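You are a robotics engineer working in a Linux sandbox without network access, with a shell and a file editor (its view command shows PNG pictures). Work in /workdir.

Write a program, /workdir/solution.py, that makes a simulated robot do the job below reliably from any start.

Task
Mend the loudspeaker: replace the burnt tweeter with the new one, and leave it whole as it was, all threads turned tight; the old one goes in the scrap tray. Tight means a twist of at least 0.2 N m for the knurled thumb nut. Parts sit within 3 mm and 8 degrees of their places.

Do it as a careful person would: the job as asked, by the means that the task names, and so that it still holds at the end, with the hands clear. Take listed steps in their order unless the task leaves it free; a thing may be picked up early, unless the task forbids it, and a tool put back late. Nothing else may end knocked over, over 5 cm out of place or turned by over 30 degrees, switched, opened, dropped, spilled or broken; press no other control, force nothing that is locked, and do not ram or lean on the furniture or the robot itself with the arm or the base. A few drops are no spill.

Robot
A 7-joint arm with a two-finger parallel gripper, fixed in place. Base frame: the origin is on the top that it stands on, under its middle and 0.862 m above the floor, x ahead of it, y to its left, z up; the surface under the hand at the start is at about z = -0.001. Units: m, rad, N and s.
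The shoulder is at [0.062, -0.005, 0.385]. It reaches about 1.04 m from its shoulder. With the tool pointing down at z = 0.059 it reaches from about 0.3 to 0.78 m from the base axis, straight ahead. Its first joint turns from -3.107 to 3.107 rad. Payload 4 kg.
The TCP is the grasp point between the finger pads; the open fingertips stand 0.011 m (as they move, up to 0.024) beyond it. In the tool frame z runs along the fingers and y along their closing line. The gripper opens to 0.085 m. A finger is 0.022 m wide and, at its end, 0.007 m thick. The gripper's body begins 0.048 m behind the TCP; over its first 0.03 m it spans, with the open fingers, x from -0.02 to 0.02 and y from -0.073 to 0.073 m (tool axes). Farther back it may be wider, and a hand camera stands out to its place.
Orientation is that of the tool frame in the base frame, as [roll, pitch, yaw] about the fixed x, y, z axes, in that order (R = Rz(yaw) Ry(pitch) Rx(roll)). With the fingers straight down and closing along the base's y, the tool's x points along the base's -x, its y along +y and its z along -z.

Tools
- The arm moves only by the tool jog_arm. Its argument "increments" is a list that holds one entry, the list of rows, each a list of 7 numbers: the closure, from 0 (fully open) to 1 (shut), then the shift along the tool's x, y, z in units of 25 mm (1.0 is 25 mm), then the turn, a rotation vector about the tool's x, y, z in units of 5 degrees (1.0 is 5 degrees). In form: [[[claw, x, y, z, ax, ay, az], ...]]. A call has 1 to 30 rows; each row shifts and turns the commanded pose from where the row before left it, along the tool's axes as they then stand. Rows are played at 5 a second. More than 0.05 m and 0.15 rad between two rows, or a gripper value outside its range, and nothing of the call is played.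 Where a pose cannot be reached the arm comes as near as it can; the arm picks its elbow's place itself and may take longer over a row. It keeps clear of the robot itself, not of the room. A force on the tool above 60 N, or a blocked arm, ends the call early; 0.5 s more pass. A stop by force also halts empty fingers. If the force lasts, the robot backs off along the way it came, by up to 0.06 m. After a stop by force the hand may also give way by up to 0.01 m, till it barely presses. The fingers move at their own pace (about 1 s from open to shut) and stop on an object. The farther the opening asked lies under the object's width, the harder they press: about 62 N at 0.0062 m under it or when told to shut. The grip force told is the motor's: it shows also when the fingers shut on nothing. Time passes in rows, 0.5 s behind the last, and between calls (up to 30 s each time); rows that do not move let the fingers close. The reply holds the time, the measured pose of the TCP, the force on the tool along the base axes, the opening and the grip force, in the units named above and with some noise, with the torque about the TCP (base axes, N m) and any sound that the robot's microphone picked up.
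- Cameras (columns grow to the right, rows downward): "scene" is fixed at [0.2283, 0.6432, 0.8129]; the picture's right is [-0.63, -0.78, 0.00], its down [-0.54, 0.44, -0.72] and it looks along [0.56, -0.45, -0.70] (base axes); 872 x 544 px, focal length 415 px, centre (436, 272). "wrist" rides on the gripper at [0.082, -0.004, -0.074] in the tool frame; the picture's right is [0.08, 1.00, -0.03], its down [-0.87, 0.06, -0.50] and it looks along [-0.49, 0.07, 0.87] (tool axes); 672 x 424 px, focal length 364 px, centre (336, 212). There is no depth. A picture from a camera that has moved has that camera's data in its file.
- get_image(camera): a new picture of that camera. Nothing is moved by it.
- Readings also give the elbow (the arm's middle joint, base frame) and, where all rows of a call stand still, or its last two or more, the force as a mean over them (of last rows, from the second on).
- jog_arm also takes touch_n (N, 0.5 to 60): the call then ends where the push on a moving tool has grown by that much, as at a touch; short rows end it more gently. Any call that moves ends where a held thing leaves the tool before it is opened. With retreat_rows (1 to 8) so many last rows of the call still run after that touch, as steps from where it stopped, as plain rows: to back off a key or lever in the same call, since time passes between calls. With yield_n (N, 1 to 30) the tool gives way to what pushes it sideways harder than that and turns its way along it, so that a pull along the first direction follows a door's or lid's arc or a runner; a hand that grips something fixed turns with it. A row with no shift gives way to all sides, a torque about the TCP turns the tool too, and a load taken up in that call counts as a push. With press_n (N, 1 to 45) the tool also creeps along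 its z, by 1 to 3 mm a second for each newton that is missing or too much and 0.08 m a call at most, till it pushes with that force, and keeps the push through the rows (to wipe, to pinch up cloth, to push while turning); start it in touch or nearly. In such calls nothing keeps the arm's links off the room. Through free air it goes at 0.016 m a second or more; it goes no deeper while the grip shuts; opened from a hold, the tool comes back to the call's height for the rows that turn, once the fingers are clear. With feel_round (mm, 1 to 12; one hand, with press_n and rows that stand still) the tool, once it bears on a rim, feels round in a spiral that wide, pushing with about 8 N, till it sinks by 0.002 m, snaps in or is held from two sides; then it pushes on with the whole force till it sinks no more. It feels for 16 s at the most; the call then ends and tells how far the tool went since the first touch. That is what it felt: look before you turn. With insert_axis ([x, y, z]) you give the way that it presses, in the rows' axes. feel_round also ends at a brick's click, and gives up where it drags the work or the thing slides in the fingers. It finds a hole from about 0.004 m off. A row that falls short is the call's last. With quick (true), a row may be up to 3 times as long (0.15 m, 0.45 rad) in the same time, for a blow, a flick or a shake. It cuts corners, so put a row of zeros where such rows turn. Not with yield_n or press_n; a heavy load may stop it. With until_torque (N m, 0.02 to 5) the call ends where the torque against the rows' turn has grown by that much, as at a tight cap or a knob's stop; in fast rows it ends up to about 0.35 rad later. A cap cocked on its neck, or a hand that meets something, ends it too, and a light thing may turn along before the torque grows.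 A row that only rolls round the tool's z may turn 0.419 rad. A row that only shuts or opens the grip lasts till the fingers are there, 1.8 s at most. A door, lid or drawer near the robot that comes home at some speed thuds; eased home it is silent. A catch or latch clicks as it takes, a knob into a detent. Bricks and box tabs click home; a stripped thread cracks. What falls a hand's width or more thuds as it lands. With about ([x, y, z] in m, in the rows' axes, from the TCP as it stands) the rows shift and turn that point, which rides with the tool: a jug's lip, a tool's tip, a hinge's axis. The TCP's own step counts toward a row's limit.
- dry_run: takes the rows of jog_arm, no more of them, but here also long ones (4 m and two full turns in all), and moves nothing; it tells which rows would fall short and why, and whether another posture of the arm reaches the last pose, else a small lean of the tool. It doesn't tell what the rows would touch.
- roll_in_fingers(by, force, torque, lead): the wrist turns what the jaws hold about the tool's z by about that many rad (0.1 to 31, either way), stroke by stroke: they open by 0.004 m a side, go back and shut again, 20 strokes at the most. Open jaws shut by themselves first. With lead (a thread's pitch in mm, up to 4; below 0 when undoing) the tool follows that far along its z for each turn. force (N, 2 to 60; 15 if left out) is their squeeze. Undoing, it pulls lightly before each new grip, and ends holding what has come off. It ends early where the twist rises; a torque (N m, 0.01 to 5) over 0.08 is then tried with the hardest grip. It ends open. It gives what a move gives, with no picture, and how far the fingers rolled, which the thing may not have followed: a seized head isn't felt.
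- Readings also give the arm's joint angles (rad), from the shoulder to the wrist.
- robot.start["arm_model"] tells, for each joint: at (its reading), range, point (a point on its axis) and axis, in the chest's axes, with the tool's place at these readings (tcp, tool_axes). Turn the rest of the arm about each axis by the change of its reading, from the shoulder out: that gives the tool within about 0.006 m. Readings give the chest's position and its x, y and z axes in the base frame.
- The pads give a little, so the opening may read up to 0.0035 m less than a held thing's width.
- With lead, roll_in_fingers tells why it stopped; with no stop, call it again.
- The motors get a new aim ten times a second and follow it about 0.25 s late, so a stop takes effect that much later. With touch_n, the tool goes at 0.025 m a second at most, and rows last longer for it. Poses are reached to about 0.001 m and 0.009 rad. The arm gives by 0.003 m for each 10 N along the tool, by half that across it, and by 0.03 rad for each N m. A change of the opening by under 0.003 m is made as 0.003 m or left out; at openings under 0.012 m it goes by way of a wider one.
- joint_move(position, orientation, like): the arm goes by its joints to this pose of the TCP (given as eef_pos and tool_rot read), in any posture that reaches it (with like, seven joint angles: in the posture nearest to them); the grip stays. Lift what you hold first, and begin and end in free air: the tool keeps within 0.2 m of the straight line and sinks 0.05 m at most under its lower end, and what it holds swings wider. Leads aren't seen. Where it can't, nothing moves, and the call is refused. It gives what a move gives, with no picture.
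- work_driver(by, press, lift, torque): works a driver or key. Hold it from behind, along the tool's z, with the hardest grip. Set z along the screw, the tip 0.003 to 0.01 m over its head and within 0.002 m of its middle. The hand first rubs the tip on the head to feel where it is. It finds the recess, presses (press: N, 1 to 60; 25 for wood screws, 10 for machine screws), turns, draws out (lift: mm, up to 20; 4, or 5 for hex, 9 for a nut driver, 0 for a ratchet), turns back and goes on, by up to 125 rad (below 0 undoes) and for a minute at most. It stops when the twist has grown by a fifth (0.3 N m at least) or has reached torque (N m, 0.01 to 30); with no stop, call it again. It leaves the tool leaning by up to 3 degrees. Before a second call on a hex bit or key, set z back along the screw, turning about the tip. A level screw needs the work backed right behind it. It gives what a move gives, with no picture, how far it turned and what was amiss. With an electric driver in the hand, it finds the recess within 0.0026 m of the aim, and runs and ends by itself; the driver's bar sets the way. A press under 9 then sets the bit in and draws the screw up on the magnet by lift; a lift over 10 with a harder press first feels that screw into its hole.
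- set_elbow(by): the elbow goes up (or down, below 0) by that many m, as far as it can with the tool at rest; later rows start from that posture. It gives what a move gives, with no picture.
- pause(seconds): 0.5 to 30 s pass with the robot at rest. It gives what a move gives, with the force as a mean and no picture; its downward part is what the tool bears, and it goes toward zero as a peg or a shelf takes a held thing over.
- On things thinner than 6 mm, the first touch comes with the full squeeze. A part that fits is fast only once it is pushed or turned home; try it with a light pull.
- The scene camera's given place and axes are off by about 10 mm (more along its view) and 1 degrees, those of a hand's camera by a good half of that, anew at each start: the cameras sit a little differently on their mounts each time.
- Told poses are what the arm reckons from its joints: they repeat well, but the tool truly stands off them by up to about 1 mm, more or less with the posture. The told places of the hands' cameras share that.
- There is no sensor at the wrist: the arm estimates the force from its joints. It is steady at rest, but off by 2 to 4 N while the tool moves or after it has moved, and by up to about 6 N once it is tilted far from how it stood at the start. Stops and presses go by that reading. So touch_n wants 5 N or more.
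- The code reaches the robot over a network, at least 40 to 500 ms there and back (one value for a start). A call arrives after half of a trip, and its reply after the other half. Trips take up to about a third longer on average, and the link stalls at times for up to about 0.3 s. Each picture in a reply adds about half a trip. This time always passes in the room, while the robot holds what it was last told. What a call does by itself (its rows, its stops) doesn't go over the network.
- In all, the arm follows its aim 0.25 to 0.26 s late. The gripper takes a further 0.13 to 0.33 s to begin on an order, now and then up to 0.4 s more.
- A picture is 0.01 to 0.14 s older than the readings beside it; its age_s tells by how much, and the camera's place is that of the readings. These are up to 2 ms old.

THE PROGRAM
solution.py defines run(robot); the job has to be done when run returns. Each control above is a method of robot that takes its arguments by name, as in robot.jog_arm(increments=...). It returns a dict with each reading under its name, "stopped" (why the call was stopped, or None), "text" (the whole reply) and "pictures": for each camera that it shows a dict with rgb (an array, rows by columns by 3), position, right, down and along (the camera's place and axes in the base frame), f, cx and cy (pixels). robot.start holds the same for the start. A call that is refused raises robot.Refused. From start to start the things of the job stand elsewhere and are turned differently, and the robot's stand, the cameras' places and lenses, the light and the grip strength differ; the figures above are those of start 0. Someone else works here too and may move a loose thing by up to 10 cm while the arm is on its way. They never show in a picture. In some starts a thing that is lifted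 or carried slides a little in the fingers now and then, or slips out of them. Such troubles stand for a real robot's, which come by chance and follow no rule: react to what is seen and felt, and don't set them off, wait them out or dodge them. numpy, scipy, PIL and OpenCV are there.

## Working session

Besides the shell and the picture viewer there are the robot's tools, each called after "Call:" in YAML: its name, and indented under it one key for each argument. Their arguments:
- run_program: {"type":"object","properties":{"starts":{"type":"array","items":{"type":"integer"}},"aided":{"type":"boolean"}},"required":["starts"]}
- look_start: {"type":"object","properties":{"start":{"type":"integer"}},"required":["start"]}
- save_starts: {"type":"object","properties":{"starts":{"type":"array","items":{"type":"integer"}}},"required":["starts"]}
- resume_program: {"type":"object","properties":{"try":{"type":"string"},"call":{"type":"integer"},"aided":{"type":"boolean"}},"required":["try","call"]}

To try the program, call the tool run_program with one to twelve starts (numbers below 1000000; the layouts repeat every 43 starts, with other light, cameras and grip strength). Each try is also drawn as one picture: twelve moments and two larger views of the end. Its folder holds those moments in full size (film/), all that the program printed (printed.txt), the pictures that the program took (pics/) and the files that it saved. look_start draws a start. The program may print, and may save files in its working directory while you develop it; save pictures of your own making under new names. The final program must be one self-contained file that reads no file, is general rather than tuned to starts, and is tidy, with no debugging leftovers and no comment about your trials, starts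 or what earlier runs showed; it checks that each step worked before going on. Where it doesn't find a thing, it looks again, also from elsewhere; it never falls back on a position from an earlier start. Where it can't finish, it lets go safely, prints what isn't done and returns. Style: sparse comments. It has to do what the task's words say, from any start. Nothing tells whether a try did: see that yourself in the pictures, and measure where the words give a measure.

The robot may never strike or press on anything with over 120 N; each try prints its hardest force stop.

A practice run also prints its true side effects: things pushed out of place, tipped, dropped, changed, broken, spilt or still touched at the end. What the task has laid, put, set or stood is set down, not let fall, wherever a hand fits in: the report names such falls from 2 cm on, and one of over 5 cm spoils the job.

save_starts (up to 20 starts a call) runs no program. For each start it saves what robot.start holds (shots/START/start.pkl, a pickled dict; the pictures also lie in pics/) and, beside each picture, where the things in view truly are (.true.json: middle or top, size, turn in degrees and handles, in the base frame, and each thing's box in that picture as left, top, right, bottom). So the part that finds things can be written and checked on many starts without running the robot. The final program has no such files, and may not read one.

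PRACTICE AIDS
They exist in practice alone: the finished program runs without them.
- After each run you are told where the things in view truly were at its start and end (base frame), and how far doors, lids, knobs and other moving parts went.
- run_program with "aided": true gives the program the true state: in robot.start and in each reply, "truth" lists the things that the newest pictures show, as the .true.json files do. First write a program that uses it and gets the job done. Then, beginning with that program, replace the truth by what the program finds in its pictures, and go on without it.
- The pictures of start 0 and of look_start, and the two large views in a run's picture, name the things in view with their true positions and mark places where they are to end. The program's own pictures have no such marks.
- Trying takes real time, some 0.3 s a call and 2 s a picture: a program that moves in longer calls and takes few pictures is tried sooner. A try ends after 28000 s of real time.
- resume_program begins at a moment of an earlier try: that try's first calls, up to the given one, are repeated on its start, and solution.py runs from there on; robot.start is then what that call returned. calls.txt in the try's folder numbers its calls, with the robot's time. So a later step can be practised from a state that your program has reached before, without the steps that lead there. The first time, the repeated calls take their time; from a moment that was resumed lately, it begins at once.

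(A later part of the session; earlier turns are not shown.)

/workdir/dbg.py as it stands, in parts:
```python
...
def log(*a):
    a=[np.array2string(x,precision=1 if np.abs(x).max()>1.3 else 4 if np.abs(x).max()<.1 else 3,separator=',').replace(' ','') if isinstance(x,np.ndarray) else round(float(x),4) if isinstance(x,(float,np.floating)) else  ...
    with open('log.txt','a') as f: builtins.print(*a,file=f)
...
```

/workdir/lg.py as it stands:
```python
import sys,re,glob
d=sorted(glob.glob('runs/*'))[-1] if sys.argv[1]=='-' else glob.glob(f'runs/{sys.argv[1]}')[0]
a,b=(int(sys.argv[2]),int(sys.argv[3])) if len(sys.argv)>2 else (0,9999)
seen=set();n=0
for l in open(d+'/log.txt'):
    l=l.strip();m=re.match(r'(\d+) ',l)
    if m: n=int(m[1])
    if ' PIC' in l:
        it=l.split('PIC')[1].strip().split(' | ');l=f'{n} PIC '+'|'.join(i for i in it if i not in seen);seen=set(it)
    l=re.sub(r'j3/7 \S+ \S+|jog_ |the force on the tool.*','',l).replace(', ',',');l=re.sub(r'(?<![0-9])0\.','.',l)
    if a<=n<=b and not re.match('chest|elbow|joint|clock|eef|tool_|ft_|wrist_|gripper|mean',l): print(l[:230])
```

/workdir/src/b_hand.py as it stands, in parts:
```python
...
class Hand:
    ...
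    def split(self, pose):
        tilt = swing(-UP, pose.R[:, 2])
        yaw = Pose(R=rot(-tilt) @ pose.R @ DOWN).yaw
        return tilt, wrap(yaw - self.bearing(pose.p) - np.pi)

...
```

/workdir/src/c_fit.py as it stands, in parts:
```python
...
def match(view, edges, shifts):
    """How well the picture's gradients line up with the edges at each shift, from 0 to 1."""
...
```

```bash
cd /workdir && python3 lg.py 020_start22 470 556 | cut -c1-260
```

```text
470 904.0 1  [.6191,.1041,.1376] F [.0,-2.6,2.1] Tz .35 w .0228 62.6 
471 905.0 1  [.619,.1041,.1376] F [3.3,.4,-.2] Tz .3 w .0228 62.7 
472 905.8 1  [.619,.1042,.1376] F [-1.0,.2,3.3] Tz .46 w .0228 63.0 
473 906.7 1  [.619,.1042,.1376] F [.9,1.8,.9] Tz .46 w .0228 62.7 
474 907.6 1  [.619,.1042,.1375] F [.9,1.1,2.2] Tz .69 w .0228 63.1 
475 908.4 1  [.6191,.1042,.1375] F [-.2,.0,1.2] Tz .58 w .0228 62.5 
476 909.4 1  [.6191,.1042,.1375] F [-1.1,-.4,2.3] Tz .59 w .0228 63.0 
477 910.2 1  [.6189,.1044,.1374] F [.6,2.6,2.4] Tz .32 w .0228 62.3 
478 911.2 1  [.619,.1043,.1374] F [.8,4.0,1.7] Tz .61 w .0228 62.5 
479 912.0 1  [.6193,.104,.1374] F [.9,3.7,.5] Tz .55 w .0228 62.3 
480 912.9 1  [.6194,.1039,.1374] F [.4,1.7,.9] Tz .31 w .0228 62.2 
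481 913.8 1  [.6192,.104,.1374] F [.8,.9,.5] Tz .25 w .0228 63.3 
twist 1 40.192 [.105,.125,.155,.105,.195,.275,.205,.155,.135,.085,.245,.245,.475,.365,.375,.105,.395,.335,.095,.035] [.24,.24,.13,.19] .3675
482 915.0 1  [.6192,.1037,.1377] F [1.92,2.38,1.17] Tz .13 w .0304 .0 
483 916.1 2  [.6196,.1041,.168] F [1.3,1.1,.3] Tz .01 w .0304 .1 
484 919.8 15  [.5992,.1886,.1778] F [2.2,.3,.6] Tz .1 w .0596 .0 
485 PIC books [.671,.156,.062] -170 0|new t [.611,.146,.103] 76 0|tweet [.611,.146,.106] -171 0|knurl [.604,.189,.116] -108 0|knurl [.619,.103,.116] -154 0|scrap [.889,.219,.007] 63 |scrap [.889,.219,.014] 63 0
track cabinet moved [3.,-1.1,.] -2.69 q .90 ERR 1.0 -.1 .1 yaw .3
486 921.4 1  [.5993,.1883,.178] F [2.28,.35,.48] Tz .09 w .0376 .0 
487 923.2 5 touch=12 [.6042,.1873,.1614] F [1.7,1.1,1.1] Tz .31 w .0376 .1 
RESYNC [-1.,-.5,-.4]
488 924.1 1  [.6049,.1878,.1619] F [1.6,.9,.4] Tz .22 w .0376 .0 
489 927.2 12 touch=8 [.6052,.1882,.1381] F [1.1,.4,2.3] Tz .28 w .0376 .0 
490 928.9 1  [.6048,.188,.1382] F [.62,-.18,2.93] Tz .4 w .0228 62.2 
491 933.5 20 until=.5 [.6054,.1887,.1382] F [1.1,.2,7.3] Tz .77 w .0228 62.9 
492 934.8 1  [.605,.1875,.1369] F [2.6,.34,3.41] Tz .23 w .0304 .1 
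493 935.7 1  [.6052,.1879,.1383] F [1.7,.6,2.2] Tz .15 w .0304 .0 
494 938.6 7  [.6049,.1879,.1381] F [2.0,1.2,1.3] Tz .12 w .0304 .0 
495 939.5 1  [.6051,.1882,.1384] F [1.7,2.4,.2] Tz .1 w .0304 .0 
496 940.4 1  [.6051,.1876,.1379] F [2.1,2.7,.5] Tz .21 w .0304 .2 
497 941.2 1  [.6049,.1879,.1378] F [1.0,2.2,1.3] Tz .13 w .0304 .0 
498 942.1 1  [.6051,.1876,.1386] F [2.2,2.4,.7] Tz .03 w .0304 .0 
499 943.9 1  [.6051,.1878,.1387] F [2.29,2.31,.88] Tz .32 w .0228 62.8 
500 944.7 1  [.6043,.1878,.1385] F [2.4,4.0,1.7] Tz .76 w .0228 62.8 
501 945.6 1  [.6046,.1889,.1388] F [.4,-.6,1.4] Tz .36 w .0228 62.2 
502 946.5 1  [.6049,.1883,.1385] F [-.6,3.7,.9] Tz .63 w .0228 62.5 
503 947.4 1  [.6045,.1884,.1385] F [-.4,3.3,.5] Tz .7 w .0228 62.8 
504 948.2 1  [.6051,.1879,.1385] F [-1.4,1.3,2.6] Tz .62 w .0228 62.4 
505 949.1 1  [.6038,.1885,.1388] F [-.4,.4,2.6] Tz .46 w .0228 63.1 
twist 0 47.9418 [.645,.245,.515,.585,.505,.345] [.1,.21,.13,.03] .5675
506 950.4 1  [.6052,.1882,.1385] F [1.63,.77,1.6] Tz .08 w .0304 .0 
507 951.5 2  [.6051,.1878,.1689] F [2.7,1.2,.3] Tz .11 w .0304 .0 
508 955.6 17  [.6214,.1035,.1786] F [2.8,3.2,.5] Tz .3 w .0596 .0 
509 PIC books [.591,.261,.062] -44 0|new t [.634,.219,.103] -158 0|tweet [.634,.218,.106] -44 0|knurl [.603,.188,.116] 6 0|knurl [.664,.25,.116] -28 0|scrap [.889,.219,.007] 63
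track cabinet moved [-.3,5.5,-.] -5.04 q .21 ERR 81.4 -104.8 .1 yaw -40.8
510 959.1 13  [.6125,.1282,.3075] F [2.5,.8,-.2] Tz .02 w .0852 .1 
511 PIC 
512 961.1 4  [.5808,.1854,.2074] F [1.1,-1.3,2.5] Tz .25 w .0852 .1 
513 PIC scrap [.889,.219,.007] 63 |scrap [.889,.219,.014] 63 0
track cabinet moved [-1.4,.5,-.] -.76 q 1.00 ERR .0 .7 .1 yaw -.4
514 963.2 5  [.6635,.2513,.1784] F [.0,1.2,-1.0] Tz .04 w .0592 .1 
515 PIC 
track cabinet moved [.032,.177,-.001] -.17 q .98 ERR .2 1.0 .1 yaw -.6
516 964.8 1  [.6634,.2514,.1783] F [-.04,1.58,-.93] Tz .02 w .0372 .1 
517 966.3 4 touch=12 [.6635,.2512,.1627] F [2.1,-1.0,2.8] Tz .32 w .0372 .0 
RESYNC [-.9,.6,.9]
518 967.2 1  [.6644,.2505,.1615] F [2.1,.3,2.3] Tz .31 w .0372 .1 
519 970.2 12 touch=8 [.6644,.2507,.1373] F [.4,.9,1.4] Tz .23 w .0372 .0 
520 971.9 1  [.6642,.2507,.1373] F [.26,1.15,1.31] Tz .18 w .0228 62.6 
521 973.2 15 until=.5 [.6644,.2511,.1372] F [2.5,2.0,2.0] Tz -.1 w .0228 62.1  stopped in row 4: the torque grew by the amount asked; the commanded p
522 974.5 1  [.6644,.2507,.137] F [2.45,2.66,1.9] Tz .23 w .03 .0 
523 975.3 1  [.6643,.2508,.1379] F [2.5,2.2,1.3] Tz .17 w .03 .1 
524 976.2 1  [.6643,.2508,.1379] F [2.5,2.3,1.3] Tz .17 w .03 .1 
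525 977.1 1  [.6644,.2505,.1375] F [1.6,1.6,.6] Tz .19 w .03 .1 
526 978.0 1  [.6641,.2509,.1374] F [1.1,3.5,1.6] Tz .19 w .03 .0 
527 978.9 1  [.6643,.2504,.1382] F [.8,.4,.1] Tz .13 w .03 .1 
528 979.7 1  [.6643,.2503,.1376] F [-.3,1.0,-.8] Tz .15 w .03 .0 
529 981.2 1  [.6642,.2507,.1377] F [.27,1.51,-.45] Tz .19 w .0228 62.3 
530 982.0 1  [.6644,.2484,.1379] F [-.5,.7,1.5] Tz .47 w .0228 62.8 
531 983.0 1  [.6646,.2487,.1379] F [.5,-3.3,2.2] Tz .12 w .0228 62.7 
532 983.8 1  [.6643,.2496,.1379] F [.0,-.9,2.1] Tz .47 w .0228 62.6 
533 984.7 1  [.6635,.2497,.1378] F [-1.8,-1.5,3.4] Tz .5 w .0228 62.9 
534 985.5 1  [.6627,.2503,.1378] F [-.5,-2.8,1.2] Tz .64 w .0228 62.5 
535 986.4 1  [.6625,.2506,.1378] F [-2.4,-.7,4.3] Tz .61 w .0228 62.9 
536 987.3 1  [.6628,.2504,.1378] F [-.3,.8,3.1] Tz .4 w .0228 62.4 
537 988.2 1  [.6621,.2515,.1379] F [-1.7,.2,2.7] Tz .26 w .0228 62.4 
538 989.1 1  [.6625,.2522,.1381] F [-2.3,-1.6,3.1] Tz .49 w .0228 62.1 
539 989.9 1  [.663,.2527,.1382] F [-3.5,-1.6,2.6] Tz .34 w .0228 62.5 
540 990.8 1  [.6623,.2529,.1384] F [-3.4,1.9,1.2] Tz .33 w .0228 62.6 
541 991.7 1  [.6625,.2527,.1383] F [-2.0,-.1,2.2] Tz .35 w .0228 62.9 
542 992.5 1  [.6614,.2529,.138] F [-3.8,-.8,2.4] Tz .43 w .0228 62.4 
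543 993.4 1  [.6621,.2531,.1384] F [-3.2,.8,.8] Tz .36 w .0228 62.4 
544 994.3 1  [.6624,.2531,.1385] F [-2.0,1.3,1.1] Tz .42 w .0228 62.8 
545 995.2 1  [.663,.2533,.1383] F [-.2,1.8,.5] Tz .39 w .0228 62.7 
546 996.0 1  [.6624,.2532,.1382] F [-2.3,2.8,1.4] Tz .45 w .0228 62.4 
547 997.0 1  [.6629,.2533,.1384] F [-2.7,1.4,-1.0] Tz .51 w .0228 62.6 
548 997.8 1  [.6625,.2534,.1382] F [-5.1,4.0,.6] Tz .49 w .0228 62.5 
549 998.7 1  [.6638,.2532,.1382] F [-3.4,3.7,.1] Tz .39 w .0228 63.1 
twist 1 41.7465 [.3,-.05,.3,.33,.47,.44,.23,.09,.32,.17,.16,.18,.26,.19,.25,.22,.28,.34,.32,.22] [.19,.19,.13,.15] .29
550 1001.3 1  [.6639,.2535,.1394] F [.81,2.3,1.64] Tz .08 w .0304 .0 
551 1002.4 2  [.6638,.2498,.1676] F [2.4,1.6,.0] Tz -.01 w .0304 .1 
STEP the last check
552 1005.5 12  [.5807,.1848,.2078] F [4.2,2.5,.2] Tz .13 w .0848 .0   {'heard': 'thud,thud'}
553 PIC books [.608,.71,-.703] 90 172|new t [.607,.776,-.735] -157 172|tweet [.607,.777,-.738] 90 172|knurl [.564,.777,-.748] 32 172|knurl [.651,.777,-.748] 94 172
track cabinet moved [8.8,6.8,.] -1.1 q .18 ERR -7.2 -440.4 765.1 yaw 44.3 tilt 172
554 1007.2 4  [.5381,.2198,.307] F [2.8,.2,-.4] Tz .3 w .0848 .0 
555 PIC scrap [.889,.219,.007] 63
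556 1010.2 9  [.4431,-.0294,.2074] F [1.3,1.0,1.5] Tz .05 w .0848 .0 
```

```bash
cd /workdir && python3 - <<'E'
import glob,re,numpy as np
for d in sorted(glob.glob('runs/019*')+glob.glob('runs/020*')):
    L=open(d+'/log.txt').read().split('\n')
    step='';mv={}
    for l in L:
        if l.startswith('STEP'): step=l[5:]
        m=re.match(r'track cabinet moved \S+ (\S+) q (\S+)',l)
        if m and float(m[2])>.65: mv.setdefault(step,[]).append(float(m[1]))
    idle=[]
    out=[]
    for l in L:
        if l.startswith('twist'):
            a=re.findall(r'\[([^\]]*)\]',l)
            t=np.array(eval('['+a[0]+']'));i=np.array(eval('['+a[1]+']'))
            idle.append(i.std(ddof=1))
            if t.max()>.2 and len(out)<3: out.append(l.split()[1]+':'+l.split()[2][:4]+' '+' '.join('%d'%round(x*100) for x in t))
    print(d[5:],'noise %.3f'%np.sqrt(np.mean(np.square(idle))),'unscrew yaw %.1f %.1f'%(sum(mv.get('taking the first thumb nut off',[0])),sum(mv.get('taking the second thumb nut off',[0]))),'tight',np.round(mv.get('tightening the thumb nuts',[0])[-4:]+mv.get('the last check',[]),0))
    for o in out: print('    ',o)
E
```

```text
019_start12 noise nan unscrew yaw 0.0 0.3 tight [0]
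019_start13 noise 0.105 unscrew yaw 0.0 0.1 tight [-0. -0.  0. -0.  0.]
     1:38.0 -18 -26 20 30 -2 -10
     0:39.8 72 42 56 42 50 30 50 70
     1:39.1 22 44 50 50 60 64
019_start14 noise 0.042 unscrew yaw -0.0 0.1 tight [ 0. -0. -0.  0. -0.]
     1:34.2 18 26 36 22 -30 28 14 26 -22 22 14 24 32 18 32 42 32 46 34 34
     0:34.3 42 42 56 38 4 8 10 56 32 66 36 72
     1:34.7 37 73 80 88 80 22
019_start15 noise nan unscrew yaw 0.1 0.0 tight [0]
019_start16 noise 0.063 unscrew yaw -0.0 -0.1 tight [-0.  0. -0. -0. -0.]
     0:43.4 11 18 20 1 19 9 6 22 7 -3 15 12 21 20 10 33 21 19 31 24
     1:43.4 54 -18 22 100 103 108
     0:45.0 22 10 -12 40 -12 48 34 16 48 28 60 24 66 82 44 24 52 44 90
019_start17 noise 0.053 unscrew yaw 0.0 -0.2 tight [ 0. -0. -0. -0. -0.]
     0:38.4 34 27 40 41 46 33 46 39 38 52 40 42 36 47 36 28 28 23 11 8
     1:39.0 25 32 35 26 38 31 41 18 4 -4 8 6 10 8 9 18 18 12 6
     0:43.2 21 25 24 17 0 -17 -11 5 14 16 -21 -6 -8 4
019_start18 noise 0.085 unscrew yaw -0.1 0.3 tight [-0. -0. -0. -0. -0.  0. -0.]
     1:34.6 -14 23 26 28 2 0 21 13 13 7 -3 -6 2 1
     0:39.2 22 27 32 35 24 7 5 20 31 13 17 23 11 23 22 5 9 8 16 9
     1:40.3 18 20 20 34 34 52 44 60 52 46 30 28 24 40 42 34 30 50 34 32
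019_start19 noise 0.075 unscrew yaw -0.0 0.1 tight [-0.  0. -0.  0. -0. -0.  0.]
     0:37.6 6 12 4 8 18 22 12
     1:43.5 2 30 25 34 26 24 12 28 10 11 23 26 30 33 30 33 35 29 16 27
     0:45.2 38 40 28 40 30 44 54 40 44 46 40 42 46 54 50 64 55 54 56 36
019_start20 noise nan unscrew yaw -0.1 -0.0 tight [0]
019_start24 noise nan unscrew yaw 0.1 -0.0 tight [0]
019_start28 noise 0.093 unscrew yaw 0.0 0.2 tight [ 0. -0.  0. -0. -0.]
     1:38.0 33 -16 39 11 36 44 33 31 15 21 50 51 47 48 43 51 89 84 79
     0:38.5 29 63 67 83 93 28
     1:38.4 65 81 93 69 108 98
019_start7 noise 0.037 unscrew yaw -0.0 0.1 tight [-0. -0. -0.  0.  0.]
     1:42.9 7 22 46 69 72 41
     0:42.8 6 12 40 38 34 55 64 68
     1:45.5 70 60 66 76 68 60
020_start12 noise 0.049 unscrew yaw 0.1 0.3 tight [-0.  0. -0.  0. -0.]
     1:44.5 18 22 -4 12 -4 20 14 18 26 6 42 6 20 26 8 24 32 48 36 24
     0:45.6 12 24 6 18 42 55 32 34 70 62 56
     1:45.1 45 51 55 61 32 52 26 71
020_start15 noise 0.060 unscrew yaw 0.1 0.2 tight [-0. -0. -0. -0. -0.  0.  0.]
     1:39.9 0 0 -4 20 18 12 18 12 18 12 14 18 24 28 26 24 30 12 16 24
     0:43.8 23 25 26 31 21 15 33 25 24 17 17 26 25 11 19 14 31 23 16 19
     1:45.6 38 30 24 34 32 28 26 22 26 32 24 32 38 20 24 14 10 24 32 28
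020_start20 noise 0.046 unscrew yaw -0.2 0.5 tight [-0.  0. -0.  0. -0.]
     1:40.0 14 8 18 16 18 24 12 14 24 14 24 24 6 12 22 16 16 28 34 28
     0:41.5 22 28 28 30 32 40 48 50 26 26 30 26 28 34 18 36 48 38 30 22
     1:41.7 34 34 28 26 30 36 36 40 14 12 20 36 42 14 30 48 30 24 14 28
020_start21 noise 0.058 unscrew yaw 0.3 -0.3 tight [-0.  0. -0.  0. -0.]
     1:43.0 13 22 25 0 11 30 -6 13 -1 30 1 15 14 10 47 20 32 29 37 50
     0:42.8 42 54 38 60 36 52 62
     1:43.5 44 80 48 60 48 72
020_start22 noise 0.048 unscrew yaw -0.2 0.6 tight [-8. -3. -1. -0.]
     0:43.5 12 8 38 42 38 36 56 44 32 40 38 36 44 66 62 55 28 32 24 50
     1:40.1 10 12 16 10 20 28 20 16 14 8 24 24 48 36 38 10 40 34 10 4
     0:47.9 64 24 52 58 50 34
020_start24 noise 0.044 unscrew yaw 0.1 -0.1 tight [-0. -0. -0. -0. -0.]
     0:43.7 4 10 10 16 20 2
     1:44.0 38 34 24 22 28 22 32 20 44 34 50 44 44 60 50 64 62 60
     0:44.4 34 44 49 64 54 56
020_start25 noise 0.078 unscrew yaw -0.3 0.2 tight [-0. -0. -0. -0. -0.]
     0:38.1 16 26 32 14 26 34 34 44 38 34 44 48 24 32 28 30 30 26 52 44
     1:38.7 9 33 38 32 28 25 13 23 17 29 27 25 18 20 21 24 39 35 17 15
     0:43.3 31 21 13 29 45 27 30 42 28 18 13 30 20 23 39 16 15 20 12 35
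020_start26 noise 0.058 unscrew yaw 0.1 -0.1 tight [-0.  0. -0.  0. -0.]
     1:34.5 10 -8 16 28 -2 20 38 16 0 8 8 32 28 30 34 30 40 34 16 30
     0:34.4 12 16 64 4 64 48
     1:34.9 52 52 60 54 62 58
020_start27 noise 0.069 unscrew yaw -0.1 -0.1 tight [-0. -0. -0. -0. -0. -0.  0.]
     1:46.2 20 35 25 35 35 25 30 29 29 34 30 47 43 56 31 40 32 47 54 38
     0:49.3 40 42 30 16 14 24 22 20 30 32 36 30 20 0 26 36 20 24 30 38
     1:51.4 49 48 23 7 15 44 25 30 34 34 35 24 20 24 29 35 42 28 38 42
020_start28 noise 0.072 unscrew yaw 0.1 0.1 tight [-0.  0. -0. -0. -0.]
     0:39.0 18 28 16 4 30 28 30 22 34 24 18 18 26 32 46 22 28 14 40 30
     1:36.8 30 42 20 56 32 40 52 56 57
     0:39.4 110 110 90 70 110 130
020_start29 noise 0.057 unscrew yaw -0.0 -0.2 tight [-0.  0. -0. -0. -0.]
     0:41.2 45 58 -18 52 53 52 17 43 40 62 54 64 66
     1:39.5 50 51 51 51 61 35 27 25 67 51 69
     0:42.0 78 83 122 114 94 88
020_start30 noise 0.101 unscrew yaw 0.1 0.1 tight [-0. -1. -2. -7.  1. -0.  0.]
     0:47.8 2 24 -4 -2 28 8 10 0
     1:48.0 60 30 70 40 60 74
     0:48.3 61 18 66 64 78 55
numpy/_core/fromnumeric.py:3860: RuntimeWarning: Mean of empty slice.
  return _methods._mean(a, axis=axis, dtype=dtype,
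numpy/_core/_methods.py:144: RuntimeWarning: invalid value encountered in scalar divide
  ret = ret.dtype.type(ret / rcount)
```

```bash
cd /workdir && cat exp6.py; python3 lg.py 020_start30 495 582 | cut -c1-150 | grep -v "w .03"
```

```text
def trial(job):
    hand=job.hand;nut=job.nuts[0]
    def yaw(tag):
        job.leave_nut(0);job.snap()
        T=thing(job.robot.img,'thumb nut');t=min(T,key=lambda t:norm(t['centre']-job.on_stud(0).p));c=thing(job.robot.img,'bookshelf')[0]
        print(tag,'yaw %.1f'%(t['yaw']-c['yaw']),c['centre'],c['yaw'])
    def slow(tag):
        job.take_nut(0,0.8);tw=[]
        for _ in range(12):
            job.turn_nut(0,.07);tw.append(hand.torque[2])
        print(tag,np.array(tw),job.robot.last['gripper_force'],hand.width);yaw(tag)
    def fast(tag,turn):
        job.take_nut(0,0.8);a=hand.twist()
        job.turn_nut(0,1.6,turn=turn,until_torque=0.8)
        print(tag,round(a-hand.twist(),2),hand.torque[2],bool(hand.stopped));yaw(tag)
    fast('pre',.2);fast('pre',.2)
    slow('slow3.5')
    nut.tips,nut.ledge=1.5,0.5
    slow('slow1.5')
    fast('mid1.5',.2)
    fast('fast1.5',.41)
    job.take_nut(0,0.8)
    r=job.robot.roll_in_fingers(by=2,force=60,torque=0.3,lead=0.5);hand.note(r);hand.aim=hand.tool
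    print(r['text'][-330:]);yaw('rif')
def STEPS(job,steps): return [steps[0],('trial',trial,job)]
498 1034.1 1  [.5884,-.0612,.1427] F [1.28,.48,-.47] Tz -.05 w .0249 85.8 
499 1035.1 1  [.5881,-.0612,.1426] F [1.6,1.9,-2.5] Tz .57 w .0249 86.3 
500 1036.0 1  [.588,-.0613,.1425] F [1.1,1.2,-2.1] Tz .28 w .0249 85.9 
501 1037.1 1  [.5878,-.0612,.1424] F [-2.2,.1,-1.5] Tz .67 w .0249 85.4 
502 1038.1 1  [.5879,-.0611,.1424] F [-4.6,-.7,1.2] Tz .37 w .0249 85.8 
503 1039.1 1  [.5879,-.0612,.1423] F [2.2,1.0,-1.1] Tz .57 w .0249 85.2 
504 1040.0 1  [.5878,-.0614,.1423] F [-2.5,-1.0,-.7] Tz .71 w .0249 85.2 
twist 1 48.0533 [.595,.305,.695,.395,.595,.735] [.12,-.1,-.05,.] .67
507 1048.0 21  [.5678,.0313,.1822] F [.8,1.5,-2.1] Tz -.09 w .0591 .0 
508 PIC books [.643,-.003,.066] -169 0|new t [.578,-.015,.108] 100 0|tweet [.578,-.016,.111] -169 0|knurl [.587,-.061,.121] 118 0|scrap [.901,-.013,.0
track cabinet moved [.032,-.944,.] -.58 q .85 ERR .5 -.9 .5 yaw -.2
RESYNC [-1.8,-.2,-.6]
513 1057.8 1  [.5699,.0301,.1431] F [1.1,.85,-.97] Tz -.23 w .0249 85.7 
514 1059.1 21 until=.5 [.5696,.0299,.1431] F [.9,-.1,1.3] Tz -.47 w .0249 85.6  stopped in row 3: the torque grew by the amount asked; the commanded p
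522 1068.0 1  [.5696,.0305,.143] F [-1.42,.68,-.62] Tz .36 w .0249 85.9 
523 1069.0 1  [.5701,.0307,.143] F [-2.7,.4,-1.2] Tz .59 w .0249 86.4 
524 1069.9 1  [.5705,.0305,.1432] F [-.8,.1,-2.7] Tz .16 w .0249 85.6 
525 1070.8 1  [.5705,.0308,.1431] F [1.2,-1.1,-.4] Tz .64 w .0249 85.7 
526 1071.8 1  [.5705,.0308,.1431] F [1.0,-.8,2.2] Tz .62 w .0249 86.0 
527 1072.8 1  [.5705,.0308,.1431] F [-.4,.2,.6] Tz .76 w .0249 85.6 
528 1073.8 1  [.5704,.0309,.143] F [2.8,.1,-.9] Tz .53 w .0249 85.6 
twist 0 48.3004 [.61,.18,.66,.64,.78,.55] [-.03,-.13,.14,-.01] .655
531 1078.5 7  [.5896,-.0622,.183] F [-.4,1.6,-1.8] Tz -.09 w .0591 .1 
532 PIC books [.642,-.005,.066] -171 0|new t [.578,-.016,.108] 98 0|tweet [.577,-.016,.111] -171 0|knurl [.57,.032,.121] -88 0|knurl [.585,-.062,.121]
track cabinet moved [-.76,.587,-.] -1.94 q .97 ERR 1.1 -.5 .5 yaw -.1
RESYNC [2.3,.3,.1]
537 1087.9 1  [.5858,-.0623,.1432] F [1.65,1.32,-.46] Tz -.32 w .0249 85.9 
538 1089.1 21 until=.5 [.5855,-.0624,.1431] F [-.9,1.5,-.5] Tz -.56 w .0249 85.6  stopped in row 3: the torque grew by the amount asked; the commanded
546 1098.0 1  [.5854,-.0624,.1427] F [.04,1.46,-2.46] Tz -.12 w .0249 85.4 
547 1098.9 1  [.5853,-.0619,.1426] F [-.9,.2,-.2] Tz .74 w .0249 85.5 
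548 1099.9 1  [.5854,-.0618,.1425] F [.5,-.7,.3] Tz .65 w .0249 85.8 
549 1100.8 1  [.5845,-.0616,.1425] F [-2.2,-.1,.3] Tz .7 w .0249 85.3 
550 1101.8 1  [.5845,-.0616,.1425] F [-2.4,-.2,-1.2] Tz .41 w .0249 85.5 
551 1102.8 1  [.5845,-.0616,.1425] F [-1.6,-.1,.3] Tz .62 w .0249 85.8 
552 1104.5 1  [.5857,-.0616,.1424] F [-.4,.7,-1.5] Tz .68 w .0249 85.5 
twist 1 48.5217 [.835,.745,.795,.505,.715,.775] [-.09,-.1,.17,-.13] .79
555 1109.9 7  [.569,.0312,.1829] F [.4,-.9,-1.9] Tz -.11 w .0591 .0 
556 PIC books [.649,-.011,.066] -178 0|new t [.584,-.014,.108] 91 0|tweet [.583,-.014,.111] -178 0|knurl [.582,.034,.121] -95 0|knurl [.585,-.061,.121
track cabinet moved [6.,.6,.] -6.76 q .90 ERR .8 -1.6 .5 yaw .1
RESYNC [-2.2,-.1,-.4]
561 1119.8 1  [.5824,.0323,.1429] F [.19,.19,-.82] Tz .08 w .0249 85.6 
562 1121.2 20 until=.5 [.5815,.032,.1431] F [-1.3,.7,-1.6] Tz -.57 w .0249 85.7  stopped in row 3: the torque grew by the amount asked; the commanded 
570 1131.1 1  [.5819,.0331,.1431] F [-3.39,.86,.35] Tz .17 w .0249 86.0 
571 1132.0 1  [.5841,.033,.1431] F [-.6,1.1,.4] Tz .77 w .0249 85.6 
572 1133.0 1  [.5831,.0335,.143] F [.9,.7,-.3] Tz .54 w .0249 85.7 
573 1134.0 1  [.583,.0334,.1429] F [2.3,1.8,-.7] Tz .61 w .0249 85.9 
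574 1134.9 1  [.5829,.0328,.1428] F [.9,.3,-2.0] Tz .97 w .0249 86.3 
575 1135.9 1  [.5829,.0333,.1427] F [.2,.2,-2.1] Tz -.05 w .0249 85.1 
576 1136.8 1  [.5831,.0336,.1427] F [2.9,.6,-.4] Tz .23 w .0249 85.8 
twist 0 48.8359 [.725,.495,.565,.925,-.095,.185] [.,.,.09,.27] .685
STEP the last check
579 1142.1 10  [.5265,-.0231,.2079] F [.7,-.8,-3.5] Tz -.14 w .0852 .1 
580 PIC books [.638,-.025,.066] 170 0|new t [.574,-.014,.108] 78 0|tweet [.573,-.014,.111] 169 0|knurl [.582,.033,.121] -115 0|knurl [.565,-.06,.121] 
track cabinet moved [-6.1,-5.2,.] -5.4 q .21 ERR 5.7 1.0 .5 yaw 6.7
581 1144.1 4  [.5897,-.0235,.3082] F [.5,.0,-3.2] Tz -.03 w .0852 .1 
582 PIC scrap [.901,-.013,.01] 29 |scrap [.901,-.013,.018] 29 0
```

```bash
cd /workdir && cat src/c_fit.py src/d_shapes.py; cat lab.py; cat sm.py
```

```text
# An outline has a row per point: its place, its outward normal, the kind of edge,
# and the range of cosines between that normal and the way to the camera in which it shows.
ANY, DARK, LIGHT, WARM = range(4)
FAR, BOTH, NEAR = (-1, 0), (-1, 1), (0, 1)


def circle(centre, radius, kind=DARK, side=BOTH, count=40):
    angle = np.arange(count) * 2 * np.pi / count
    out = np.c_[np.cos(angle), np.sin(angle), np.zeros(count)]
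    return np.c_[centre + radius * out, out, np.tile([kind, *side], (count, 1))]


def drum(x, y, radius, low, high, count=40):
    return np.r_[circle([x, y, low], radius, DARK, NEAR, count), circle([x, y, high], radius, DARK, FAR, count)]


def rectangle(x0, x1, y0, y1, z, side=BOTH, count=20):
    corners = np.array([[x0, y0, z], [x1, y0, z], [x1, y1, z], [x0, y1, z]])
    rows = []
    for a, b in zip(corners, np.roll(corners, -1, 0)):
        places = a + (b - a) * np.linspace(0.05, 0.95, count)[:, None]
        rows.append(np.c_[places, np.tile([*np.cross(unit(b - a), UP), ANY, *side], (count, 1))])
    return np.concatenate(rows)


def placed(pose, scale, outline):
    """An outline in the base frame, with its tangents appended."""
    out = outline[:, 3:6]
    return np.c_[pose(outline[:, :3] * scale), out @ pose.R.T, outline[:, 6:], np.cross(out, UP) @ pose.R.T]


def lattice(centre, radius, step):
    span = np.arange(-np.ceil(radius / step), np.ceil(radius / step) + 1) * step
    x, y = np.meshgrid(span, span)
    return centre + np.stack([x, y, np.zeros_like(x)], -1)


def shows(edges, cosine):
    return (edges[:, 7] <= cosine) & (cosine <= edges[:, 8])


def match(view, edges, shifts):
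    """How well the picture's gradients line up with the edges at each shift, from 0 to 1."""
    camera = view.camera
    points, out, tangent = ((edges[:, i : i + 3] @ camera.R).astype(np.float32) for i in (0, 3, 9))
    origins = camera.inv()(shifts.reshape(-1, 1, 3)).astype(np.float32)
    scores = []
    for first in range(0, len(origins), 2000):
        local = origins[first : first + 2000] + points
        flat = local[..., :2] / np.maximum(local[..., 2:], 1e-3)
        along = unit(tangent[:, :2] - flat * tangent[:, 2:])
        pixels = flat * np.float32(view.f) + view.centre.astype(np.float32)
        slope = view.sample(view.slope, pixels)
        across = slope[..., 0] * along[..., 1] - slope[..., 1] * along[..., 0]
        merit = across**2 * (edges[:, 6] != np.where(across > 0, LIGHT, DARK))
        shown = shows(edges, -np.einsum("nmk,mk->nm", unit(local), out))
        seen = shown & view.sees(pixels)
        scores.append((merit * seen).sum(1) / np.maximum(seen.sum(1), 0.6 * shown.sum(1) + 1))
    return np.concatenate(scores).reshape(shifts.shape[:-1])


def peaks(view, edges, centre, radius, step, count):
    """The best-matching places around the centre, as pairs of score and place."""
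    places = lattice(centre, radius, step)
    scores = match(view, edges, places)
    scores[scores < ndimage.maximum_filter(scores, 7)] = 0
    order = np.argsort(-scores, None)[:count]
    return list(zip(scores.ravel()[order], places.reshape(-1, 3)[order]))


def find_edges(view, camera, edges, reach):
    """The picture's edges across the model's: their indices, pixels and normals, and how many were sought."""
    points, out, kind, tangent = edges[:, :3], edges[:, 3:6], edges[:, 6:7], edges[:, 9:]
    pixels = view.project(points, camera)
    normal = unit(view.project(points + 1e-4 * tangent, camera) - pixels) @ [[0, -1], [1, 0]]
    normal *= np.sign(np.sum(normal * (view.project(points + 1e-4 * out, camera) - pixels), 1))[:, None]
    along = np.arange(-reach - 1, reach + 1.01, 0.5)
    grid = pixels[:, None] + along[None, :, None] * normal[:, None]
    profile = view.sample(view.tone, grid)
    change, along = profile[:, 2:] - profile[:, :-2], along[1:-1]
    strength = np.select(
        [kind == DARK, kind == LIGHT, kind == WARM],
        [change.mean(2), -change.mean(2), change[..., 2] - change[..., 0]],
        np.linalg.norm(change, axis=2) / np.sqrt(3),
    )
    best = 1 + np.argmax((strength * np.exp(-0.5 * (along / reach) ** 2))[:, 1:-1], 1)
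    before, peak, after = (strength[np.arange(len(best)), best + shift] for shift in (-1, 0, 1))
    offset = along[best] + 0.5 * np.clip(0.5 * (before - after) / np.minimum(before - 2 * peak + after, -1e-6), -1, 1)
    sought = shows(edges, np.sum(unit(camera.p - points) * out, 1)) & view.sees(grid).all(1)
    found = sought & (peak > 2.5)
    return np.flatnonzero(found), (pixels + offset[:, None] * normal)[found], normal[found], int(sought.sum())


def fit(views, model, spread, reaches, cameras=None, start=None):
    """Fits model(x) to the pictures' edges; gives x and the share of the edges that agree."""
    spread = np.array(spread, float)
    x = np.zeros(len(spread)) if start is None else start
    cameras = cameras or (lambda x: [view.camera for view in views])

    def search(x, reach):
        return [find_edges(view, camera, model(x), reach) for view, camera in zip(views, cameras(x))]

    def misses(x, found):
        points = model(x)[:, :3]
        parts = [
            np.sum((view.project(points[index], camera) - pixels) * normal, 1)
            for view, camera, (index, pixels, normal, _) in zip(views, cameras(x), found)
        ]
        return np.concatenate(parts)

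    for reach in reaches:
        found = search(x, reach)
        miss = misses(x, found)
        slopes = np.array([(misses(x + nudge, found) - miss) / 1e-3 for nudge in np.diag(spread * 1e-3)])
        step = np.zeros(len(x))
        for width in np.geomspace(reach, max(0.5, reach / 6), 6):
            weighted = slopes / (1 + ((miss + step @ slopes) / width) ** 2)
            step = -np.linalg.solve(weighted @ slopes.T + np.eye(len(x)), weighted @ miss + x / spread)
        x = x + step * spread
    found = search(x, 4)
    within = 0.6 + 0.0005 * views[0].f / norm(views[0].camera.p - model(x)[:, :3].mean(0))
    return x, np.sum(np.abs(misses(x, found)) < within) / max(sum(entry[3] for entry in found), 20)


# Proportions in mm. The cabinet's origin is the tweeter's seat on the baffle, with x toward the woofer.
STUD = 49
WOOFER = 116
HOLES = ((0, 19.6, 20), (STUD, 3.1, 6), (-STUD, 3.1, 6))
BAFFLE = np.r_[drum(WOOFER, 0, 60.8, 0, 2, 80), rectangle(-52, 188, -75, 75, 0, FAR)]
SPEAKER = np.r_[BAFFLE, drum(0, STUD, 12.6, 15, 25), drum(0, -STUD, 12.6, 15, 25), circle([0, 0, 20.4], 18.7, WARM)]
SKETCH = np.r_[
    circle([WOOFER, 0, 1], 60.8, count=24),
    rectangle(-52, 188, -75, 75, 0, count=8),
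    circle([0, STUD, 20], 13, count=8),
    circle([0, -STUD, 20], 13, count=8),
    circle([0, 0, 16], 19, count=10),
]


def spot_cabinets(view, centre, radius, sizes, count):
    """Likely cabinets around the centre, the best first, as score, pose and size."""
    step = 2.5 * norm(view.camera.p - centre) / view.f
    step = max(step, radius / 120)
    woofers = []
    for size in sizes:
        ring = placed(Pose(), size, circle([0, 0, 0], 60.8, count=24))
        woofers += [(*peak, size) for peak in peaks(view, ring, centre, radius, step, count)]
    found = []
    for _, place, size in sorted(woofers, key=lambda woofer: -woofer[0])[:count]:
        options = []
        for yaw in np.arange(0, 2 * np.pi, 0.035):
            pose = Pose(place, rot_z(yaw)) * Pose([-WOOFER * size, 0, 0])
            options.append((match(view, placed(pose, size, SKETCH), lattice(0, step / 2, step / 2)).max(), pose, size))
        found.append(max(options, key=lambda option: option[0]))
    return sorted(found, key=lambda option: -option[0])


def shifted(pose, x):
    """The pose moved by x[:3] and turned about the vertical by x[3]."""
    return Pose(pose.p + x[:3], rot_z(x[3]) @ pose.R)


class Part:
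    """A thing with its measures in mm: half its plan, its corner radius, its bottom and its top."""

    def __init__(self, name, outline, half, corner, bottom, top, grip=(0, 0, 0), middle=0):
        self.name, self.outline, self.middle = name, outline, np.array([middle, 0, 0])
        self.half, self.corner, self.bottom, self.top = np.array(half), corner, bottom, top
        self.round = corner == half[0]
        # Width between the pads, the fingertips' usual height, and the lowest they may go.
        self.width, self.tips, self.ledge = grip
        self.pose = None

    def hull(self, scale, pose=None):
        rim = circle(0, self.corner, count=16)[:, :3]
        inner = self.half - self.corner
        corners = block((-inner[0], inner[0]), (-inner[1], inner[1]), (self.bottom, self.top))
        return (pose or self.pose)((self.middle + corners[:, None] + rim).reshape(-1, 3) * scale)

    def beside(self, points, scale):
        """The level distance of points from the thing's sides, below 0 inside."""
        over = np.abs(self.pose.inv()(points) - self.middle * scale)[..., :2] - (self.half - self.corner) * scale[0]
        outside = np.linalg.norm(np.maximum(over, 0), axis=-1)
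        return outside + np.minimum(over.max(-1), 0) - self.corner * scale[0]

    def distance(self, points, scale):
        return np.maximum(self.beside(points, scale), points[..., 2] - self.pose.p[2] - self.top * scale[2])


def thumb_nut():
    face = np.r_[circle([0, 0, 13.8], 12.6, ANY, NEAR, 24), circle([0, 0, 14], 2.6, count=10)]
    return Part("thumb nut", np.r_[drum(0, 0, 12.6, 3.8, 13.6), face], (13, 13), 13, 0, 14, (26, 3, 1.5))


def tweeter(name, *face):
    """The face is given as rings: radius, height, kind of edge, and the side on which it shows."""
    rings = [(25.9, 0.5, ANY, NEAR), (25.9, 3, ANY, (-0.3, 0)), (18.4, 21.6, ANY, (-1, -0.4)), *face]
    outline = np.concatenate([circle([0, 0, height], radius, *edge) for radius, height, *edge in rings])
    return Part(name, outline, (26, 26), 26, -14, 22, (37.5, 7, 5))


def burnt_tweeter():
    rim = (19.35, 20.5, WARM, (-0.3, 1)), (16.45, 21.8, DARK, (0.1, 1))
    return tweeter("burnt tweeter", *rim, (9.95, 17.85, ANY, (-1, 0.5)))


def new_tweeter():
    dome = (11.9, 16.5, LIGHT, (-0.5, 0.45)), (11.2, 17.4, LIGHT, (-1, -0.5))
    return tweeter("new tweeter", (19, 21, ANY, (0.3, 1)), *dome)


def clamp_bracket():
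    holes = [circle([x, 0, 8], radius, ANY, BOTH, count) for x, radius, count in HOLES]
    return Part("bracket", np.r_[(rectangle(-64, 64, -28, 28, 8, count=12), *holes)], (64, 28), 0, 0, 8, (56, 1, 0.5))
import pickle,json,glob,sys
for f in sorted(glob.glob('/workdir/src/*.py')): exec(open(f).read())
np.set_printoptions(precision=4,suppress=True,linewidth=200)
from mont import mont
def load(p): return pickle.load(open(p,'rb'))
def toolof(st): return Pose(st['eef_pos'],Rotation.from_euler('xyz',st['tool_rot']).as_matrix())
def crop(v,c,half,edges=None,zoom=5,gamma=.55):
    u=v.project(np.array(c));x0,y0=int(u[0]-half),int(u[1]-half)
    im=(255*(v.rgb/255)**gamma).astype(np.uint8)[...,::-1]
    M=np.array([[zoom,0,-x0*zoom],[0,zoom,-y0*zoom]],float)
    im=cv2.warpAffine(im,M,(int(2*half*zoom),)*2,flags=cv2.INTER_CUBIC)
    if edges is not None:
        ok=shows(edges,np.sum(unit(v.camera.p-edges[:,:3])*edges[:,3:6],1))
        for p in v.project(edges[ok,:3]): cv2.circle(im,(int(round((p[0]-x0)*zoom)),int(round((p[1]-y0)*zoom))),1,(0,255,0),-1)
    return im
def pic(run,n):
    d=load(f'runs/{run}/p{n:03d}.pkl');j=d['job'];v=View(d['pictures']['wrist'],Pose(*j['mount']))
    v.tool=toolof(d['state']);v.width=d['state']['gripper_width']
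    for piece in fingers(v.width): v.hide(v.tool(piece))
    v.d=d;v.job=j;v.scale=j['scale'];return v
def tr(v,k): return [t for t in v.d['truth'] if k in t['name']]
LOG=[]
def log(*a): LOG.append(a)
def err(*a): return ''
def bench(v):
    b=Repair.__new__(Repair);class_=type('H',(),{});b.hand=class_();b.hand.tool=v.tool;b.hand.width=v.width
    j=v.job;b.scale=j['scale'];b.board=j['board'];b.clear=j['clear']
    b.cabinet = Part("cabinet", BAFFLE, (120, 75), 0, -110, 0, middle=68)
    b.studs = [Part("stud", None, (3, 3), 3, 0, 24) for _ in range(2)];b.nuts = [thumb_nut(), thumb_nut()];b.bracket = clamp_bracket()
    b.old, b.new = burnt_tweeter(), new_tweeter();b.tray = Part("scrap tray", None, j['tray'], 0, 0, 25)
    b.things = [b.cabinet, *b.studs, *b.nuts, b.bracket, b.old, b.new, b.tray]
    for t,p in zip(b.things,j['poses']): t.pose=p and Pose(*p)
    b.held=b.things[j['held']] if j['held'] else None;b.grip=j['grip'] and Pose(*j['grip']);b.seen_grip=Pose(*j['seen']) if j.get('seen') else b.grip;b.board_colour=j['colour']
    return b
exec("def show_bare"+open("/workdir/dbg.py").read().split("def show_bare")[1].split("def STEPS")[0])
def full(run,n):
    v=pic(run,n);b=bench(v);b.hand=Hand(type('R',(),{'start':load(f'runs/{run}/start.pkl')}));b.hand.note(v.d['state']);b.hand.aim=b.hand.tool;return v,b
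import sys,re,glob
for d in sorted(glob.glob(f'runs/{sys.argv[1]}_start*'),key=lambda s:int(s.split('start')[1])):
    n=0;t=0;ev=[];puts=[];tw=[];pulls=[];step='';qs={};gf=0
    for l in open(d+'/log.txt'):
        l=l.strip();m=re.match(r'(\d+) (\S+)',l)
        if m:
            n=int(m[1])
            if m[2]!='PIC':
                t=float(m[2]);g=re.search(r' w \S+ (\S+)',l);gf=max(gf,float(g[1]))
            if 'left the tool' in l: ev.append(f'{n}:SLIP')
            if 'heard' in l: ev.append(f'{n}:'+re.search(r"heard': '([^']*)",l)[1])
            if 'feel_' in l: ev.append(f'{n}:feel'+('' if 'sank' in l else 'X'))
            if 'out of reach' in l: ev.append(f'{n}:reach')
        elif l.startswith('STEP'): step=l[5:]
        elif re.match('TROUBLE|SLID',l): ev.append(f'{n}:'+l.replace('TROUBLE the ','')[:44])
        elif l.startswith('put'): puts.append('%.1f'%float(l.split(',')[-1][:-1]))
        elif l.startswith('twist'): a=l.split();tw.append('%s:%.0f/%.2f'%(a[1],float(a[2]),float(a[-1])))
        elif l.startswith('pull'): a=l.split();pulls.append('%.0f'%(float(a[1])+float(a[2])/.0004))
        elif l.startswith('track'):
            q=float(re.search(r' q (\S+)',l)[1])
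            if q<.75: ev.append(f'{n}:{l[6:11]}q{q}')
    print(f"== {d.split('start')[1]} {t:.0f}s {n}c F{gf:.0f} [{step[:25] if 'last' not in step else 'end'}] put",*puts,'| pull',*pulls,'| tw',*tw)
    if ev: print('   ','; '.join(ev)[:700])
```

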